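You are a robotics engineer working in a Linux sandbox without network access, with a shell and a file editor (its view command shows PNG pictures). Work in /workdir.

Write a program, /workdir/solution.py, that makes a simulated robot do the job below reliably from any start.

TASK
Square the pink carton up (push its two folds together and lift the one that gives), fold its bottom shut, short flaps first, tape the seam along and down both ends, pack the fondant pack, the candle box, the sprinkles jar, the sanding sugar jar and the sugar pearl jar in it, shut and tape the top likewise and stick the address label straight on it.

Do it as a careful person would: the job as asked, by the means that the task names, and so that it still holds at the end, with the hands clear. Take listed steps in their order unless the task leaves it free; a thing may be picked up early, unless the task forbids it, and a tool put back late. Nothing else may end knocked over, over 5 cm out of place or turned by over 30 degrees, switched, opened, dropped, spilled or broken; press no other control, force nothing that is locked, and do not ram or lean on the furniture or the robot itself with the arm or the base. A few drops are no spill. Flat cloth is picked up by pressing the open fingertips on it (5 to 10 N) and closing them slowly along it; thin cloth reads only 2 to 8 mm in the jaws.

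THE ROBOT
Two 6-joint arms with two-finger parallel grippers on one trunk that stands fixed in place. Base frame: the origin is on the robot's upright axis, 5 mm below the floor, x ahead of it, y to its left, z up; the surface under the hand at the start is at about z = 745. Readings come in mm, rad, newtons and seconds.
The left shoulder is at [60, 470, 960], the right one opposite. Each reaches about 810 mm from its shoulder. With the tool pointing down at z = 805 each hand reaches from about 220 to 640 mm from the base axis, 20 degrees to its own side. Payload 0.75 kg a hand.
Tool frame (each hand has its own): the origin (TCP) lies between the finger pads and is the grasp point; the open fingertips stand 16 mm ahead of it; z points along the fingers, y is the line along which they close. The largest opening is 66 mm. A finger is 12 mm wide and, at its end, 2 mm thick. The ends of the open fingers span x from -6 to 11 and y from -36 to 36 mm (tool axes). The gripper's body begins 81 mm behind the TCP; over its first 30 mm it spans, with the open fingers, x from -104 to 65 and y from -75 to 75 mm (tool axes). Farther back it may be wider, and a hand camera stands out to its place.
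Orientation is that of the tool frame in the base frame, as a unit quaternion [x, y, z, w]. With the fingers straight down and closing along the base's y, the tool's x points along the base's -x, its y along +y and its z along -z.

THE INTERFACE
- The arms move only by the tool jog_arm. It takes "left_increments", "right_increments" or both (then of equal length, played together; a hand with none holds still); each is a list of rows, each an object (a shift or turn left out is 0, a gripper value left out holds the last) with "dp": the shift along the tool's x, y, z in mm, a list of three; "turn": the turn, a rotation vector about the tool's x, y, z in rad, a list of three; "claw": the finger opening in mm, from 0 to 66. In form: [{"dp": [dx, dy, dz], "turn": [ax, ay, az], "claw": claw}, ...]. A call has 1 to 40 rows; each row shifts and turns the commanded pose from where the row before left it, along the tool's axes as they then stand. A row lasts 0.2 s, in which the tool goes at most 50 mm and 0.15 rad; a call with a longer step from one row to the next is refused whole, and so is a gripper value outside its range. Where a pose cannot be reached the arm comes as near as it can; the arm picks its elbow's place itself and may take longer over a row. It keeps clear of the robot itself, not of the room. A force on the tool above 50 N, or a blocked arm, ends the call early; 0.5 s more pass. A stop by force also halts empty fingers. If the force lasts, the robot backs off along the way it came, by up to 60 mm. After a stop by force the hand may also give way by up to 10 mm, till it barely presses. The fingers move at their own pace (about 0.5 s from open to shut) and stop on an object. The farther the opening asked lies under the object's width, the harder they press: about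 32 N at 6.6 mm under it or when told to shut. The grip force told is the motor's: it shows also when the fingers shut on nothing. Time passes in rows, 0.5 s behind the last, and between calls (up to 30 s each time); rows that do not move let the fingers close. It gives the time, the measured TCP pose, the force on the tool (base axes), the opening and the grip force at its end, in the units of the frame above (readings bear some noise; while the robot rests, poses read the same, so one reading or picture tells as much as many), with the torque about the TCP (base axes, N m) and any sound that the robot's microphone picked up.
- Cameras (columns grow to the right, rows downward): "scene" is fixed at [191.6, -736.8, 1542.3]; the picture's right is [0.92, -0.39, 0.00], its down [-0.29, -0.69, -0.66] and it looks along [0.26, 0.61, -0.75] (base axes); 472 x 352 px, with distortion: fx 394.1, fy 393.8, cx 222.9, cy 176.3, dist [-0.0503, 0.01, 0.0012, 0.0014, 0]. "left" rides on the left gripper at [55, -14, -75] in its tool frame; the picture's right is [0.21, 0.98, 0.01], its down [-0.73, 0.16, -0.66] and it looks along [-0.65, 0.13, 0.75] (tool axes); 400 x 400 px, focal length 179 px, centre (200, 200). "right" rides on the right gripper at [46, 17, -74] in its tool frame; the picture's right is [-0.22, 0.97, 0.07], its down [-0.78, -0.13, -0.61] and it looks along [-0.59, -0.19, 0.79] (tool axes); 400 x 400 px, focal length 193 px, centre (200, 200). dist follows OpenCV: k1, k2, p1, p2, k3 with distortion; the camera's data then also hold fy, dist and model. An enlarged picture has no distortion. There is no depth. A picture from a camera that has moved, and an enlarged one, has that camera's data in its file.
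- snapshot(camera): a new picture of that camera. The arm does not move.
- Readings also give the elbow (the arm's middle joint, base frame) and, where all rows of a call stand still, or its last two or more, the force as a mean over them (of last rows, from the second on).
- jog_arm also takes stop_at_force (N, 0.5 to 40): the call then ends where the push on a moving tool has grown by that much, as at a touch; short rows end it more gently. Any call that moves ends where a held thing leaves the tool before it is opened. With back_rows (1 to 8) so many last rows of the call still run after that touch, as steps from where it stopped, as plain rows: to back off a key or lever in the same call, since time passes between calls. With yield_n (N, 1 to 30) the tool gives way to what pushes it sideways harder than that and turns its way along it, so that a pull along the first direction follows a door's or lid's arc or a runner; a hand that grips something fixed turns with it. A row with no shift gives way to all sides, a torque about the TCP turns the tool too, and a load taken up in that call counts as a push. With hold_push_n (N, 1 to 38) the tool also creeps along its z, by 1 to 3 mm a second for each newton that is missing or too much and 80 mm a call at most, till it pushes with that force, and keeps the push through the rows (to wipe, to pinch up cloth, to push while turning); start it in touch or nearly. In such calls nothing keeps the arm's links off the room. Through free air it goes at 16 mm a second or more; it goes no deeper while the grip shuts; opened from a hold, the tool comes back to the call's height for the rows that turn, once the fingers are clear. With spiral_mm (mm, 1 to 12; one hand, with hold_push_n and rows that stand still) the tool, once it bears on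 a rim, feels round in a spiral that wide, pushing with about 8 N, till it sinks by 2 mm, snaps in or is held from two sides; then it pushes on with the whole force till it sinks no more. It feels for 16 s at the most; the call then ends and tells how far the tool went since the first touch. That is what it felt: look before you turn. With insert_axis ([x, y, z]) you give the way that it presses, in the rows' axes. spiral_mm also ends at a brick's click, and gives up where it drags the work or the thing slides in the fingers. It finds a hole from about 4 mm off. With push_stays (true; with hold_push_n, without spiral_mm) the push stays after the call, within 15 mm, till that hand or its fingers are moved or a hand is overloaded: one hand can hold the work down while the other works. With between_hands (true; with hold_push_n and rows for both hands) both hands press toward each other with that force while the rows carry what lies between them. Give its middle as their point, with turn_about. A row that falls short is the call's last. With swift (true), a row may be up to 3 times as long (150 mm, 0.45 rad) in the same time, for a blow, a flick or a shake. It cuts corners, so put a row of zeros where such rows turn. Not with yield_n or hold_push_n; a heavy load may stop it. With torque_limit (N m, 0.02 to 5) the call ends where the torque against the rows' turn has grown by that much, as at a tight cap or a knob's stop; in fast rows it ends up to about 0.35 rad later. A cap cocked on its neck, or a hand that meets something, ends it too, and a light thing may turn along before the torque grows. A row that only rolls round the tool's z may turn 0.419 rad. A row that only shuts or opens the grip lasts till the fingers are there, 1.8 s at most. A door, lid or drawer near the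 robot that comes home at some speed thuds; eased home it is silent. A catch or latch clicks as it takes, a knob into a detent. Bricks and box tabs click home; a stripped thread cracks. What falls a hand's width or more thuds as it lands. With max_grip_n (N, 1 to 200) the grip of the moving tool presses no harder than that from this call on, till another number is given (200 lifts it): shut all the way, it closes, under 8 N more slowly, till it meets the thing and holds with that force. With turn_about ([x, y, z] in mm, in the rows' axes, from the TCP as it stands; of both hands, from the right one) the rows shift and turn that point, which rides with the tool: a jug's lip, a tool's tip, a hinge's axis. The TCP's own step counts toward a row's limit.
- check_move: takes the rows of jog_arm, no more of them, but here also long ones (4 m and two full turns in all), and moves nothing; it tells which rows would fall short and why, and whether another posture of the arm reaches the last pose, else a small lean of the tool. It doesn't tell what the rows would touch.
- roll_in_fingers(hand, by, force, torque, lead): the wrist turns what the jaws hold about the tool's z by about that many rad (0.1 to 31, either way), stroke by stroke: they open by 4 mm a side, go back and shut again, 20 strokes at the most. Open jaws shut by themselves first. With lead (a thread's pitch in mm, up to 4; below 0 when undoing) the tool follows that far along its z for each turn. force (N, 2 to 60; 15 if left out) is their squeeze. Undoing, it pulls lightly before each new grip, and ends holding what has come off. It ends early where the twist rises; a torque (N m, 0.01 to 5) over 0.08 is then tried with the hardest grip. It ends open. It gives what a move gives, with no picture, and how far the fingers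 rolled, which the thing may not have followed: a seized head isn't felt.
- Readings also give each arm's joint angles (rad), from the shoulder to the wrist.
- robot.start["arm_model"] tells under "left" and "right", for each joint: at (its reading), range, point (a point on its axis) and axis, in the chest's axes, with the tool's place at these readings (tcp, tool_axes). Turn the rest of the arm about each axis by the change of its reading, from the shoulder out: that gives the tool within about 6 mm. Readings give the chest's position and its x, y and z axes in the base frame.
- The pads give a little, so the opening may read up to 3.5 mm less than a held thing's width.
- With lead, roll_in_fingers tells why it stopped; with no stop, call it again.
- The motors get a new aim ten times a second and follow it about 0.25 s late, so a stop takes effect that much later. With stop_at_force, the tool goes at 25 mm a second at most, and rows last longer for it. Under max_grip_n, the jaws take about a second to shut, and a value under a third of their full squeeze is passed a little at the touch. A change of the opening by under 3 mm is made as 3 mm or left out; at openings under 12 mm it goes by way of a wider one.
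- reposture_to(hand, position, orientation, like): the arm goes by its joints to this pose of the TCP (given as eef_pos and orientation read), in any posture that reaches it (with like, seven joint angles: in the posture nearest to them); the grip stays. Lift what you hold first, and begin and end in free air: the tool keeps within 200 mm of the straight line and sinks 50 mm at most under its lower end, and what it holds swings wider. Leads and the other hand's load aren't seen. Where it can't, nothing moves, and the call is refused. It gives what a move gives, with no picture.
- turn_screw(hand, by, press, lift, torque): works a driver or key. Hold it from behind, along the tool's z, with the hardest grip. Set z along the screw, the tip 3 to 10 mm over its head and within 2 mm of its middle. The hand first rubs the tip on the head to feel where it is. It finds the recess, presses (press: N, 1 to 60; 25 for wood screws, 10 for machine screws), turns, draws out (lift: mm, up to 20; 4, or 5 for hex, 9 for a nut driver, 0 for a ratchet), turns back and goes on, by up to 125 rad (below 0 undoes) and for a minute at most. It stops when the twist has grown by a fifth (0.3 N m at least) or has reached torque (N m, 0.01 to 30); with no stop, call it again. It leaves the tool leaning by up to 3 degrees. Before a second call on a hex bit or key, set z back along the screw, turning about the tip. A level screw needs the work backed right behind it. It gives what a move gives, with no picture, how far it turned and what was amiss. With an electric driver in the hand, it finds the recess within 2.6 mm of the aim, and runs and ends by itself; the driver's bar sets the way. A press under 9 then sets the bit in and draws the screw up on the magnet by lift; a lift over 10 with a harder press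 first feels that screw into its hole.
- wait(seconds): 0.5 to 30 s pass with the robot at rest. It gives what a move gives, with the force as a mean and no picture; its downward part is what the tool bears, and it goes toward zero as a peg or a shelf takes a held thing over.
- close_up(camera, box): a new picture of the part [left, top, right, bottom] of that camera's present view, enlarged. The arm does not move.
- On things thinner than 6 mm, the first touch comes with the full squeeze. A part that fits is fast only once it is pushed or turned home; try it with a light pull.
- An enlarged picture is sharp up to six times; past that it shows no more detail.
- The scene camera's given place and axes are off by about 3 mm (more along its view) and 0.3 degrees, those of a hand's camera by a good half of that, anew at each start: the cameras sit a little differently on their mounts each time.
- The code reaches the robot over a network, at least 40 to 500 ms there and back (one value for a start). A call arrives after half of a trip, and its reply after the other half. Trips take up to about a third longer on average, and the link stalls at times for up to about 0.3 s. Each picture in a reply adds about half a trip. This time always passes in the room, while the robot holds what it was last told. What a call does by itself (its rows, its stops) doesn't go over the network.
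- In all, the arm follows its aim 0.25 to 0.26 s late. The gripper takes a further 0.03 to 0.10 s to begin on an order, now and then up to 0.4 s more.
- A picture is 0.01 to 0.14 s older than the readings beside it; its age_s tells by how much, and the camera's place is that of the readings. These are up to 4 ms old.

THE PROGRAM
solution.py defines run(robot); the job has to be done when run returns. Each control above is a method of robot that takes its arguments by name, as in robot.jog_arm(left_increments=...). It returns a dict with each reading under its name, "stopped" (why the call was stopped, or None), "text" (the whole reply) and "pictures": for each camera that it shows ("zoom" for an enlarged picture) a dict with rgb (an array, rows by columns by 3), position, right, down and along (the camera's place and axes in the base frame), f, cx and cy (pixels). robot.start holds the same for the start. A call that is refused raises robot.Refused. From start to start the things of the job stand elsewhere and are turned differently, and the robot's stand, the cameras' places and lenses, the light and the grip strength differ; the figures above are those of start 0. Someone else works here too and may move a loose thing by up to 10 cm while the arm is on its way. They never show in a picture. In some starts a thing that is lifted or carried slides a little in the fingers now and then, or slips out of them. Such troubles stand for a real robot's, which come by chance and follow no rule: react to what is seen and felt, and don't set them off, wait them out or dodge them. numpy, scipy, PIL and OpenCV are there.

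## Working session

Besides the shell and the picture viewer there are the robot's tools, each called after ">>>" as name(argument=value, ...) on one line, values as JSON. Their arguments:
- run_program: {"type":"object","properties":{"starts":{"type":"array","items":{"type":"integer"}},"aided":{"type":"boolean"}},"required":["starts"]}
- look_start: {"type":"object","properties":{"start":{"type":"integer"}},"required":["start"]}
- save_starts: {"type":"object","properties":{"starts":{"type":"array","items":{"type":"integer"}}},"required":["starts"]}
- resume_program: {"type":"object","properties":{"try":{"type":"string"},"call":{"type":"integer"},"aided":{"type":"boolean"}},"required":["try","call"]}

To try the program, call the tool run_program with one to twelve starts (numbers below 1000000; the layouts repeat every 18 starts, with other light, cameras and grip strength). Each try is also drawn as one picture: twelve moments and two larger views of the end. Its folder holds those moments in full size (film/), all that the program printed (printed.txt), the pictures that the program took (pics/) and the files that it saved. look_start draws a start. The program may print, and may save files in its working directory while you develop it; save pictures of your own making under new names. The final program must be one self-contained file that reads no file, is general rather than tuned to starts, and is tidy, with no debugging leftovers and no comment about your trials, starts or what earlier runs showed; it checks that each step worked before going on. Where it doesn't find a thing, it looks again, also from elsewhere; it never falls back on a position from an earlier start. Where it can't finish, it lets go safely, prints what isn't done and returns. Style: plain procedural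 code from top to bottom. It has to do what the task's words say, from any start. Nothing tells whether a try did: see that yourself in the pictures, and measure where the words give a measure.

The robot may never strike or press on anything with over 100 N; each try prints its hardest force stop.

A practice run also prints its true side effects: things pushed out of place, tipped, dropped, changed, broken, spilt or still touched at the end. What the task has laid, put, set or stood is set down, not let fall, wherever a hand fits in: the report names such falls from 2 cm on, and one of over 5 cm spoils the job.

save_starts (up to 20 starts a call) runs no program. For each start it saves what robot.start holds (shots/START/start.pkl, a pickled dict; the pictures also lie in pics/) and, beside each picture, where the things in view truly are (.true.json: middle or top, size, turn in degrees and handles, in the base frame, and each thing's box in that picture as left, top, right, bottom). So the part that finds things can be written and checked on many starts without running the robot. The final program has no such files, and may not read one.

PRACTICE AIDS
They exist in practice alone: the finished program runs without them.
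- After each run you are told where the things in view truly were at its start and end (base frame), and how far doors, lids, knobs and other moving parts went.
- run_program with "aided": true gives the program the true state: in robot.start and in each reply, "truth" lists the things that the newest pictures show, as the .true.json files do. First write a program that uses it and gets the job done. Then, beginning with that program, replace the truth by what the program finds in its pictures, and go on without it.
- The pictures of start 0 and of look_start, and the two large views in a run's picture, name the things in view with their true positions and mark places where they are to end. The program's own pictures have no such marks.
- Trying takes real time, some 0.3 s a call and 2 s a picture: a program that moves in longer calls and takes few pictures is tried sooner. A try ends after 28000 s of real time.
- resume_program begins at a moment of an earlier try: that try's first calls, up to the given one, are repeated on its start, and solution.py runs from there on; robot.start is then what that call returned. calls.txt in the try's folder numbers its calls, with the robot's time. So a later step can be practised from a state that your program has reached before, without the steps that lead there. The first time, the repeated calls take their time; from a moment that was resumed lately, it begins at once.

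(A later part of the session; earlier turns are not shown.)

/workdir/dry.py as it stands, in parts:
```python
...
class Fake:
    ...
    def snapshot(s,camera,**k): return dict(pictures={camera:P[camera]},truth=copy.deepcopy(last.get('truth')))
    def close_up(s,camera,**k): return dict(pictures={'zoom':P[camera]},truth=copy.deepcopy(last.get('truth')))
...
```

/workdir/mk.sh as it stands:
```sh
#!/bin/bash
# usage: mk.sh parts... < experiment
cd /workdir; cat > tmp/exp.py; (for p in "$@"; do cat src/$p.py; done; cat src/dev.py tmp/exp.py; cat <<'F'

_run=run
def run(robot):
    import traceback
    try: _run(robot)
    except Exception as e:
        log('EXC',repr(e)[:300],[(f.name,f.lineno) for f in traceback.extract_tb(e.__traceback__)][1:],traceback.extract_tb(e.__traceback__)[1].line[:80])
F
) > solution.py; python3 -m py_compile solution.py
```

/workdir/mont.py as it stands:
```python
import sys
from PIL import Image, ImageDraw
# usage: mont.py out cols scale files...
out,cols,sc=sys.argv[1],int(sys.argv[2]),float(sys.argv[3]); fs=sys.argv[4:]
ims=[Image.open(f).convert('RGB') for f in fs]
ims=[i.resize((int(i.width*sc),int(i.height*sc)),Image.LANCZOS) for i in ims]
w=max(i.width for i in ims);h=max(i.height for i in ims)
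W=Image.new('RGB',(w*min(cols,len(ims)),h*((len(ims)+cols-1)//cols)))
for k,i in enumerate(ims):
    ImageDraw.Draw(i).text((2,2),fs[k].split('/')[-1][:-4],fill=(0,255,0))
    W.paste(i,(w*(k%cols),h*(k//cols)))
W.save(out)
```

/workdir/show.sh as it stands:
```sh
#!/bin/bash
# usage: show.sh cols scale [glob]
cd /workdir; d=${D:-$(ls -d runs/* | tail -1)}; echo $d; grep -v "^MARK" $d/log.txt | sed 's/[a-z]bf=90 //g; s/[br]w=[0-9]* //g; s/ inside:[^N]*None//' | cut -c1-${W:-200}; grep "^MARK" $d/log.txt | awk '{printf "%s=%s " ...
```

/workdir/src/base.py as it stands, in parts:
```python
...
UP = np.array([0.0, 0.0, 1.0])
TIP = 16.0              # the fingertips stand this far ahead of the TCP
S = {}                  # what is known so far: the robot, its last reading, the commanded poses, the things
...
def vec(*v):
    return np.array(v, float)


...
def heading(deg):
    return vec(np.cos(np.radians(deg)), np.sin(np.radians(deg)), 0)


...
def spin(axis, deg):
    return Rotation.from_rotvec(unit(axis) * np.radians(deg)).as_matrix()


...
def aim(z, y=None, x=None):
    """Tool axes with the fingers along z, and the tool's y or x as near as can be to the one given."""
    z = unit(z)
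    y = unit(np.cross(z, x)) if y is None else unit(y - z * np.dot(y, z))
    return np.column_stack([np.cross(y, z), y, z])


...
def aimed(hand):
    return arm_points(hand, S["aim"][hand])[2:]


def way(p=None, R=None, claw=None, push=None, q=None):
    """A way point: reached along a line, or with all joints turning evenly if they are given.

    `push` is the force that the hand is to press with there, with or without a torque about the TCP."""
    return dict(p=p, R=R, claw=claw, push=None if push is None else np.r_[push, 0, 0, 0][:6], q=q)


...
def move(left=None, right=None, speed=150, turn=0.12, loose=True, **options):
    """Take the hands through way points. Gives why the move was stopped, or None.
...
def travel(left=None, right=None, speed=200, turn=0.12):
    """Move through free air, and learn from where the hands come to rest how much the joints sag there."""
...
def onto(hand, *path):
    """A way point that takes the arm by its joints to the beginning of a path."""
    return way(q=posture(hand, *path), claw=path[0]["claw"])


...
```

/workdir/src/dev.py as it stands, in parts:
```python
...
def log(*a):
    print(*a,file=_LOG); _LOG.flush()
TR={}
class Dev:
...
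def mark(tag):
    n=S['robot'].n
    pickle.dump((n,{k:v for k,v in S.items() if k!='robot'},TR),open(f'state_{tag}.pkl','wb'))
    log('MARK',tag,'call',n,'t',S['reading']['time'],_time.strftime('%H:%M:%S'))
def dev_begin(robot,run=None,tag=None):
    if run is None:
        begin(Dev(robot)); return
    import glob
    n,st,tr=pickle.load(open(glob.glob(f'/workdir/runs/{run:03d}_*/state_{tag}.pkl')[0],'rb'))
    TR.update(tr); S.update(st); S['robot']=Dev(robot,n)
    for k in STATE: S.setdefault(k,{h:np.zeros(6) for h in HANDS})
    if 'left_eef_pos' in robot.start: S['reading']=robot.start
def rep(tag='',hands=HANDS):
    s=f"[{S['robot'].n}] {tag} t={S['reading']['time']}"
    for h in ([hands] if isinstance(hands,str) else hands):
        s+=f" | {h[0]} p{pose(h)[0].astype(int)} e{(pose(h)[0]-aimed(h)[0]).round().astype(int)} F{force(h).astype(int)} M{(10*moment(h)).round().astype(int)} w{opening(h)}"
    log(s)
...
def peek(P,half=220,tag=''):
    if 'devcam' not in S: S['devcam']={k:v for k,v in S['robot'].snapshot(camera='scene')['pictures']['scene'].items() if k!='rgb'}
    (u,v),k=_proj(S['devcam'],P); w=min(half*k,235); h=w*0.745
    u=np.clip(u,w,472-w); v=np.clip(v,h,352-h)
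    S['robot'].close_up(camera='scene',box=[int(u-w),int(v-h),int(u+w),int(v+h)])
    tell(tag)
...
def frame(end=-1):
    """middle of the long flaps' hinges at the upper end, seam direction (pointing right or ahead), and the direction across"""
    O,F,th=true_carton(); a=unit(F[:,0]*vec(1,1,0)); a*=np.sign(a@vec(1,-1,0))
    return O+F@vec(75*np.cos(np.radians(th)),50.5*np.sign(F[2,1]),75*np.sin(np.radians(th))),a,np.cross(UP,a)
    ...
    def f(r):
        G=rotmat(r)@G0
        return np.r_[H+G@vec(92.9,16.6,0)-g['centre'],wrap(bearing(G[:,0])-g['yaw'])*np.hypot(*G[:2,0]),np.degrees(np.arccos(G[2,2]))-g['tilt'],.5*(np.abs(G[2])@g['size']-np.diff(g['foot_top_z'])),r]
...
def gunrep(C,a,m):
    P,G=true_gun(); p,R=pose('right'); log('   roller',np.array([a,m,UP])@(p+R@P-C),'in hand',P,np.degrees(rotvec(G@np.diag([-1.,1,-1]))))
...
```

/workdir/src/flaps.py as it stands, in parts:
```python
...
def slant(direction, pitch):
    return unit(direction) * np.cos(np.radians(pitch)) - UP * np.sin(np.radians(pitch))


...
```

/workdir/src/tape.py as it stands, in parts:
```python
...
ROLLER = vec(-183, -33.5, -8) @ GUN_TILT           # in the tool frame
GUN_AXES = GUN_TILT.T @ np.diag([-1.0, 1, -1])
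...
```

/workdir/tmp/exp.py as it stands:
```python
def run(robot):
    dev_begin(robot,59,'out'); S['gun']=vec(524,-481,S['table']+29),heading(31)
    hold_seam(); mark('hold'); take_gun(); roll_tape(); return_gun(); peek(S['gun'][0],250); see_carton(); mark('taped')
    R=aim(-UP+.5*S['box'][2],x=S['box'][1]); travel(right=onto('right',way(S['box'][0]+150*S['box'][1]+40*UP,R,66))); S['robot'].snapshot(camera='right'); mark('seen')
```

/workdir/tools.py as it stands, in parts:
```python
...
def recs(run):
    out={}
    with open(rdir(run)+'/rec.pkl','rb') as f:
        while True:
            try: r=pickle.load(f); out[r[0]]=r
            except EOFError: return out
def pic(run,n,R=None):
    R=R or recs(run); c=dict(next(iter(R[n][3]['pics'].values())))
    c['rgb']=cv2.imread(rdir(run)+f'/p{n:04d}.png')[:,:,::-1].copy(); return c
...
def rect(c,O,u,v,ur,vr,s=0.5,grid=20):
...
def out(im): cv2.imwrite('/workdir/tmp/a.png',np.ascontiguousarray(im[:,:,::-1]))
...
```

View /workdir/tmp/a.png

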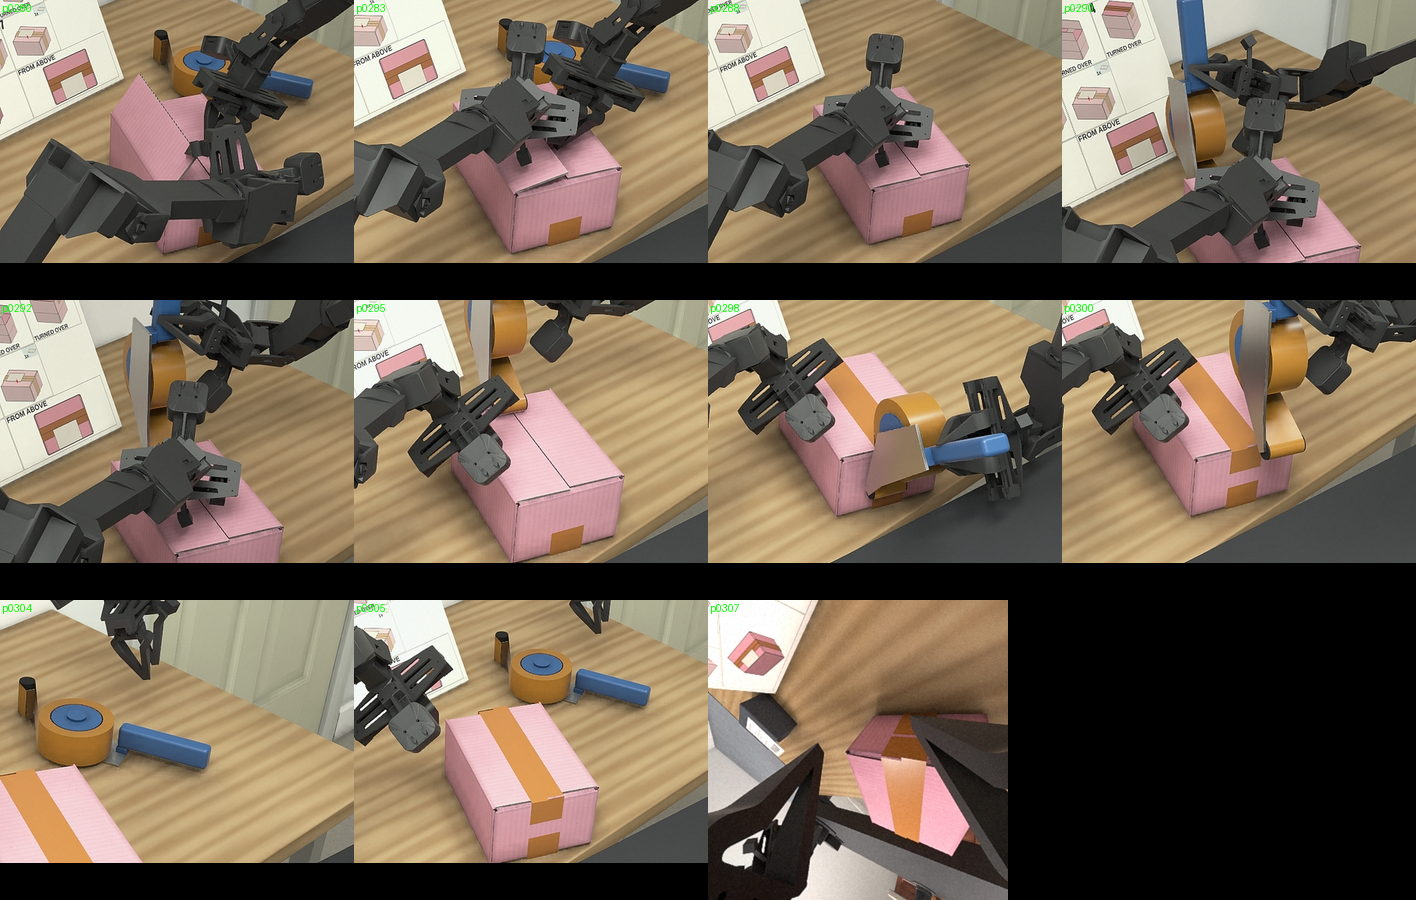

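```bash
cd /workdir; python3 - <<'E'
from tools import *
R=recs(61); c=pic(61,307,R); a=cv2.resize(c['rgb'][130:340,170:380],(630,630),interpolation=cv2.INTER_CUBIC)
c=pic(61,305,R); A=heading(-18.5); M=np.cross(UP,A); b=rect(c,vec(395.5,-136.5,843),-M,A,(-110,110),(-157.5,157.5),.5,20)
out(np.hstack([a,b]))
E
```

```text
(no output)
```

View /workdir/tmp/a.png

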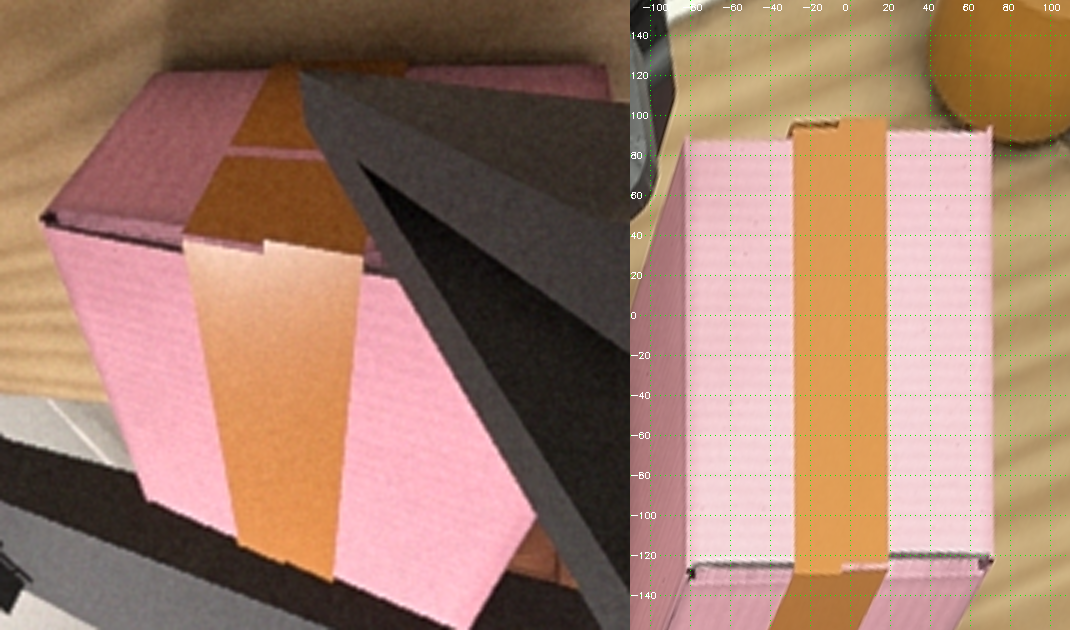

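```bash
cd /workdir; ./mk.sh base flaps goods tape <<'E'
def run(robot):
    dev_begin(robot,61,'pre'); C,a,m=frame()
    def gun(s, z, lean, ahead=0, up=0):
        R, push = spin(m, -lean) @ np.column_stack([-UP, a, -m]) @ GUN_AXES.T, ahead * a + up * UP
        return way(C + s * a + z * UP - R @ ROLLER, R, push=np.r_[push, np.cross(R @ ROLLER / 1000, push)])
    for k in ((125,-62,-15,-3),(125,-45,-15,-3),(125,-25,-15,-2,2),(125, 0, -15, -2, 2),(122,12,-12,-1,2),(120, 24, -8, -1, 2),(105,23,-4,-1,1),(90, 22, 0, -1),(80,14,0,-1,-7)):
        move(right=gun(*k),speed=40); rep(str(k),'right'); S['robot'].close_up(camera='scene',box=[220,60,340,150]); gunrep(C,a,m)
E
python3 dry.py 61 290
```

```text
dry ok
```

>>> resume_program(try="061_start6", call=290, aided=true)

```text
start 6: the program ran to its end; ended at 623 s after 18 calls; force stops 0; side effects: order carton back top is still touched; order carton front top is still touched; order gun is still touched; picture: runs/062_start6/film.png
truly, at the start (base frame, mm): pink carton middle [432.0, -75.0, 740.0], turned -91.0 degrees; fondant pack middle [306.0, 216.0, 754.0], turned 5.0 degrees; pink carton inside top [387.0, -74.0, 817.0], turned -91.0 degrees; candle box middle [445.0, 245.0, 751.0], turned 86.0 degrees; sprinkles jar middle [333.0, 128.0, 772.0], turned -109.0 degrees; sanding sugar jar middle [458.0, 92.0, 772.0], turned 113.0 degrees; sugar pearl jar middle [368.0, 320.0, 772.0], turned 46.0 degrees; address label middle [582.0, 206.0, 813.0], turned -80.0 degrees; pink carton left bottom flap middle [348.0, -38.0, 747.0], turned to 0.0 degrees (shut 90.0, open 0.0); pink carton front bottom flap middle [343.0, -73.0, 740.0], turned to 0.0 degrees (shut 90.0, open 0.0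); pink carton back bottom flap middle [339.0, -223.0, 749.0], turned to 0.0 degrees (shut 90.0, open 0.0); pink carton left wall middle [433.0, -40.0, 747.0], turned to 2.0 degrees (shut 90.0, open 0.0); pink carton back wall middle [428.0, -225.0, 749.0], turned to 178.0 degrees (shut 90.0, open 0.0); pink carton left top flap middle [518.0, -42.0, 747.0], turned to 0.0 degrees (shut 90.0, open 0.0); pink carton front top flap middle [521.0, -78.0, 740.0], turned to 0.0 degrees (shut 90.0, open 0.0); label feeder middle [608.0, 210.0, 776.0], turned -80.0 degrees
truly, at the end (base frame, mm): pink carton middle [384.0, -247.0, 791.0], turned 165.0 degrees; sprinkles jar middle [456.0, -213.0, 779.0], turned 136.0 degrees; address label middle [582.0, 206.0, 813.0], turned -80.0 degrees; pink carton back top flap middle [408.0, -134.0, 841.0], turned to 90.2 degrees (shut 90.0, open 0.0); pink carton front top flap middle [394.0, -210.0, 841.0], turned to 90.3 degrees (shut 90.0, open 0.0); blue tape gun middle [536.0, -201.0, 996.0], turned 81.0 degrees; pink carton right top flap middle [330.0, -152.0, 837.0], turned to 90.0 degrees (shut 90.0, open 0.0); pink carton back wall middle [418.0, -97.0, 791.0], turned to 92.1 degrees (shut 90.0, open 0.0); pink carton back bottom flap middle [408.0, -134.0, 740.0], turned to 90.0 degrees (shut 90.0, open 0.0); pink carton right wall middle [293.0, -144.0, 791.0], turned to 87.9 degrees (shut 90.0, open 0.0); leaflet middle [783.0, -65.0, 871.0], turned -82.0 degrees; label feeder middle [608.0, 210.0, 776.0], turned -80.0 degrees
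truly, parts that move: pink carton left bottom flap turns from 90 (shut) to 0 (open) degrees: 0 at the start, 0 to 0 on the way, 0 at the end; pink carton front bottom flap turns from 90 (shut) to 0 (open) degrees: 0 at the start, 0 to 0 on the way, 0 at the end; pink carton back bottom flap turns from 90 (shut) to 0 (open) degrees: 0 at the start, 0 to 90 on the way, 90 at the end; pink carton left wall turns from 90 (shut) to 0 (open) degrees: 2 at the start, 2 to 2 on the way, 2 at the end; pink carton back wall turns from 90 (shut) to 0 (open) degrees: 178 at the start, 92.1 to 178 on the way, 92.1 at the end; pink carton left top flap turns from 90 (shut) to 0 (open) degrees: 0 at the start, 0 to 90 on the way, 90 at the end; pink carton front top flap turns from 90 (shut) to 0 (open) degrees: 0 at the start, 0 to 90.3 on the way, 90.3 at the end; pink carton right top flap turns from 90 (shut) to 0 (open) degrees: 89.7 at the start, 89.7 to 90 on the way, 90 at the end
```

```bash
cd /workdir; ./show.sh 5 0.6; python3 - <<'E'
from tools import *
R=recs(43); c=pic(43,152,R); t={x['name']:x for x in R[152][3]['truth']}; P=(vec(*t['pink carton front bottom flap']['centre'])+t['pink carton back bottom flap']['centre'])/2+1.5*UP
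A=heading(-13.5); M=np.cross(UP,A); out(np.hstack([rect(c,P,-M,A,(-110,110),(-157.5,157.5),.6,20),rect(c,P-113*A,-M,UP,(-110,110),(-157.5,157.5),.6,20)]))
E
```

```text
runs/062_start6
  [291] heard: rip
[291] (125, -62, -15, -3) t=609.5 | r p[ 606 -217  938] e[-2  1 -9] F[ 15   1 -12] M[-4 -5  0] w22.1
   roller [118.6  13.3 -69. ] in hand [-175.  -28.  -57.] [ -0.3 -18.8  -2.1]
[293] (125, -45, -15, -3) t=611.1 | r p[ 606 -216  955] e[-3  1 -9] F[ 14   1 -14] M[  1 -10   1] w22.1
   roller [119.1  11.9 -53.8] in hand [-175.6  -27.   -58.9] [  1.6 -19.   -2.2]
  [295] heard: rip
[295] (125, -25, -15, -2, 2) t=612.8 | r p[ 606 -215  978] e[-3  2 -5] F[ 14   3 -12] M[ 1 -6  0] w22.1
   roller [119.1  12.8 -29.9] in hand [-175.4  -27.   -58.7] [  1.  -19.1  -2.3]
[297] (125, 0, -15, -2, 2) t=614.5 | r p[ 606 -215 1004] e[-2  2 -5] F[ 17   2 -11] M[ 0 -8  1] w22.1
   roller [119.3  12.   -4.7] in hand [-175.3  -26.9  -59. ] [  1.1 -18.7  -2.3]
  [299] heard: snap, rip
[299] (122, 12, -12, -1, 2) t=616.1 | r p[ 596 -214 1018] e[-1  1 -7] F[ 14   2 -11] M[-1  3 -1] w22.1
   roller [117.9  12.2   4.4] in hand [-176.1  -27.2  -59.2] [  0.6 -18.9  -2.4]
[301] (120, 24, -8, -1, 2) t=617.7 | r p[ 582 -211 1036] e[-1  0 -5] F[14  2 -9] M[ 0  2 -2] w22.1
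   roller [117.3   9.1  17.9] in hand [-175.1  -27.3  -61.2] [  3.  -19.1  -1.8]
[303] (105, 23, -4, -1, 1) t=619.5 | r p[ 555 -205 1039] e[-2 -1 -5] F[ 13   2 -10] M[ 0  3 -1] w22.1
   roller [102.3  11.6  16.8] in hand [-176.2  -26.8  -58.1] [ -0.1 -18.6  -2.5]
[305] (90, 22, 0, -1) t=621.5 | r p[ 528 -198 1041] e[-2 -1 -4] F[12  3 -9] M[-1  3 -2] w22.0
   roller [83.8 13.3 16.5] in hand [-176.9  -30.3  -56.3] [ -0.7 -17.9  -1.7]
  [307] heard: rip
[307] (80, 14, 0, -1, -7) t=622.9 | r p[ 521 -198 1042] e[ 0 -3  4] F[8 1 3] M[-1  4  0] w21.8
   roller [79.1 10.6 17.1] in hand [-174.4  -35.1  -58.7] [  0.6 -18.4   0.1]
```

View /workdir/tmp/a.png

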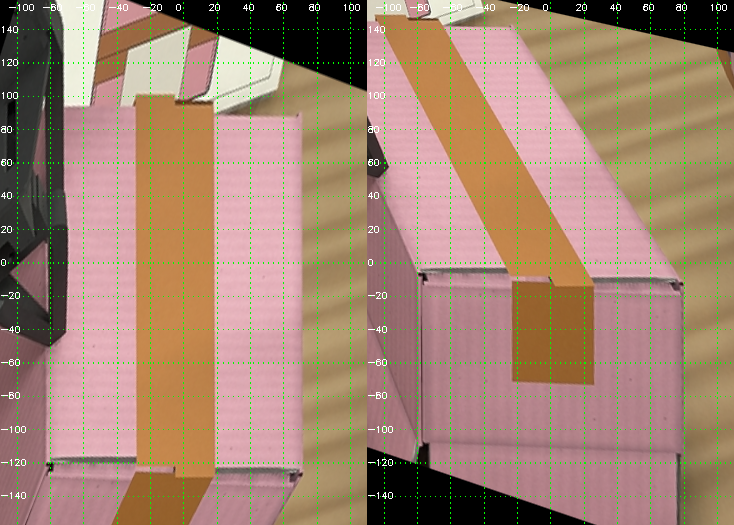

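```bash
cd /workdir; ./mk.sh base flaps goods tape <<'E'
def run(robot):
    dev_begin(robot,61,'taped'); C,a,m=frame(); T=S['table']; robot=S['robot']
    L=vec(582,206,T+74.5); e=heading(10)
    def lab():
        t=TR['address label']; f=TR['label feeder']; log('   label',t['centre'],t['yaw'],t['tilt'],t['foot_top_z'],t['n'],'feeder',f['centre'],f['yaw'])
    R=aim(slant(e,20),x=np.cross(UP,e)); p=L-42*e-TIP*R[:,2]
    travel(left=[way(aimed('left')[0]+vec(0,100,50)),onto('left',way(p-60*e+60*UP,R,30),way(p,R)),way(p-40*e)]); robot.snapshot(camera='left'); mark('look')
    move(left=way(p),speed=50); rep('','left'); robot.snapshot(camera='left')
    move(left=[way(claw=0),way()]); rep('','left'); peek(L,150); lab(); mark('pinch')
    move(left=way(p-30*e+5*UP),speed=40); rep('','left'); peek(L,150); lab()
    move(left=way(p-110*e+30*UP),speed=40); rep('','left'); peek(L-80*e,150); lab(); robot.snapshot(camera='left')
    travel(left=way(p-130*e+110*UP-150*m)); peek(aimed('left')[0]+50*e,150); lab(); robot.snapshot(camera='left'); mark('held')
E
python3 dry.py 61 305
```

```text
dry ok
```

>>> resume_program(try="061_start6", call=305, aided=true)

```text
start 6: the program ran to its end; ended at 674 s after 14 calls; force stops 0; side effects: order label is still touched; picture: runs/063_start6/film.png
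truly, at the start (base frame, mm): pink carton middle [432.0, -75.0, 740.0], turned -91.0 degrees; fondant pack middle [306.0, 216.0, 754.0], turned 5.0 degrees; pink carton inside top [387.0, -74.0, 817.0], turned -91.0 degrees; candle box middle [445.0, 245.0, 751.0], turned 86.0 degrees; sprinkles jar middle [333.0, 128.0, 772.0], turned -109.0 degrees; sanding sugar jar middle [458.0, 92.0, 772.0], turned 113.0 degrees; sugar pearl jar middle [368.0, 320.0, 772.0], turned 46.0 degrees; address label middle [582.0, 206.0, 813.0], turned -80.0 degrees; pink carton left bottom flap middle [348.0, -38.0, 747.0], turned to 0.0 degrees (shut 90.0, open 0.0); pink carton front bottom flap middle [343.0, -73.0, 740.0], turned to 0.0 degrees (shut 90.0, open 0.0); pink carton back bottom flap middle [339.0, -223.0, 749.0], turned to 0.0 degrees (shut 90.0, open 0.0); pink carton left wall middle [433.0, -40.0, 747.0], turned to 2.0 degrees (shut 90.0, open 0.0); pink carton back wall middle [428.0, -225.0, 749.0], turned to 178.0 degrees (shut 90.0, open 0.0); pink carton left top flap middle [518.0, -42.0, 747.0], turned to 0.0 degrees (shut 90.0, open 0.0); pink carton front top flap middle [521.0, -78.0, 740.0], turned to 0.0 degrees (shut 90.0, open 0.0); label feeder middle [608.0, 210.0, 776.0], turned -80.0 degrees
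truly, at the end (base frame, mm): address label middle [403.0, 42.0, 902.0], turned -80.0 degrees; blue tape gun middle [599.0, -403.0, 767.0], turned 28.0 degrees; pink carton back top flap middle [405.0, -99.0, 841.0], turned to 90.2 degrees (shut 90.0, open 0.0); pink carton back wall middle [417.0, -63.0, 791.0], turned to 92.1 degrees (shut 90.0, open 0.0); pink carton right wall middle [289.0, -102.0, 791.0], turned to 87.9 degrees (shut 90.0, open 0.0); pink carton front top flap middle [386.0, -174.0, 841.0], turned to 90.3 degrees (shut 90.0, open 0.0); label feeder middle [608.0, 210.0, 776.0], turned -80.0 degrees; leaflet middle [783.0, -65.0, 871.0], turned -82.0 degrees
truly, parts that move: pink carton left bottom flap turns from 90 (shut) to 0 (open) degrees: 0 at the start, 0 to 0 on the way, 0 at the end; pink carton front bottom flap turns from 90 (shut) to 0 (open) degrees: 0 at the start, 0 to 0 on the way, 0 at the end; pink carton back bottom flap turns from 90 (shut) to 0 (open) degrees: 0 at the start, 0 to 0 on the way, 0 at the end; pink carton left wall turns from 90 (shut) to 0 (open) degrees: 2 at the start, 2 to 87.9 on the way, 87.9 at the end; pink carton back wall turns from 90 (shut) to 0 (open) degrees: 178 at the start, 92.1 to 178 on the way, 92.1 at the end; pink carton left top flap turns from 90 (shut) to 0 (open) degrees: 0 at the start, 0 to 0 on the way, 0 at the end; pink carton front top flap turns from 90 (shut) to 0 (open) degrees: 0 at the start, 0 to 90.3 on the way, 90.3 at the end; pink carton back top flap turns from 90 (shut) to 0 (open) degrees: 90.2 at the start, 90.2 to 90.2 on the way, 90.2 at the end
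```

```bash
cd /workdir; ./show.sh 4 0.75
```

```text
runs/063_start6
[308]  t=664.5 | l p[525 197 819] e[-1  1  0] F[-6  5  4] M[-1  0  2] w30.0
[310]  t=666.1 | l p[526 197 821] e[0 1 3] F[-7  5  6] M[-1 -2 -1] w0.1
[311]  TRUE btf=90 ftf=90 rtf=90 lw=88 pe gun:[ 599 -403  767] y28 t0
   label [583.0, 206.0, 820.0] -80.0 0 [813.0, 826.0] 311 feeder [608.0, 210.0, 776.0] -80.0
[312]  t=667.9 | l p[494 194 823] e[-2  4  0] F[ 6 -7 -7] M[ 1  1 -3] w0.1
[313]  TRUE btf=90 ftf=90 rtf=90 lw=88 pe gun:[ 599 -403  767] y28 t0
   label [551.0, 203.0, 821.0] -80.0 0 [813.0, 828.0] 313 feeder [608.0, 210.0, 776.0] -80.0
[314]  t=671.1 | l p[417 180 850] e[0 3 2] F[ 5 -6 -7] M[ 0  1 -2] w0.1
[315]  TRUE btf=90 ftf=90 rtf=90 lw=88 pe gun:[ 599 -403  767] y28 t0
   label [467.0, 189.0, 825.0] -79.0 35 [795.0, 854.0] 315 feeder [608.0, 210.0, 776.0] -80.0
[318]  TRUE btf=90 ftf=90 rtf=90 lw=88 pe gun:[ 599 -403  767] y28 t0
   label [403.0, 42.0, 902.0] -80.0 34 [873.0, 931.0] 318 feeder [608.0, 210.0, 776.0] -80.0
look=307 pinch=311 held=319 
```

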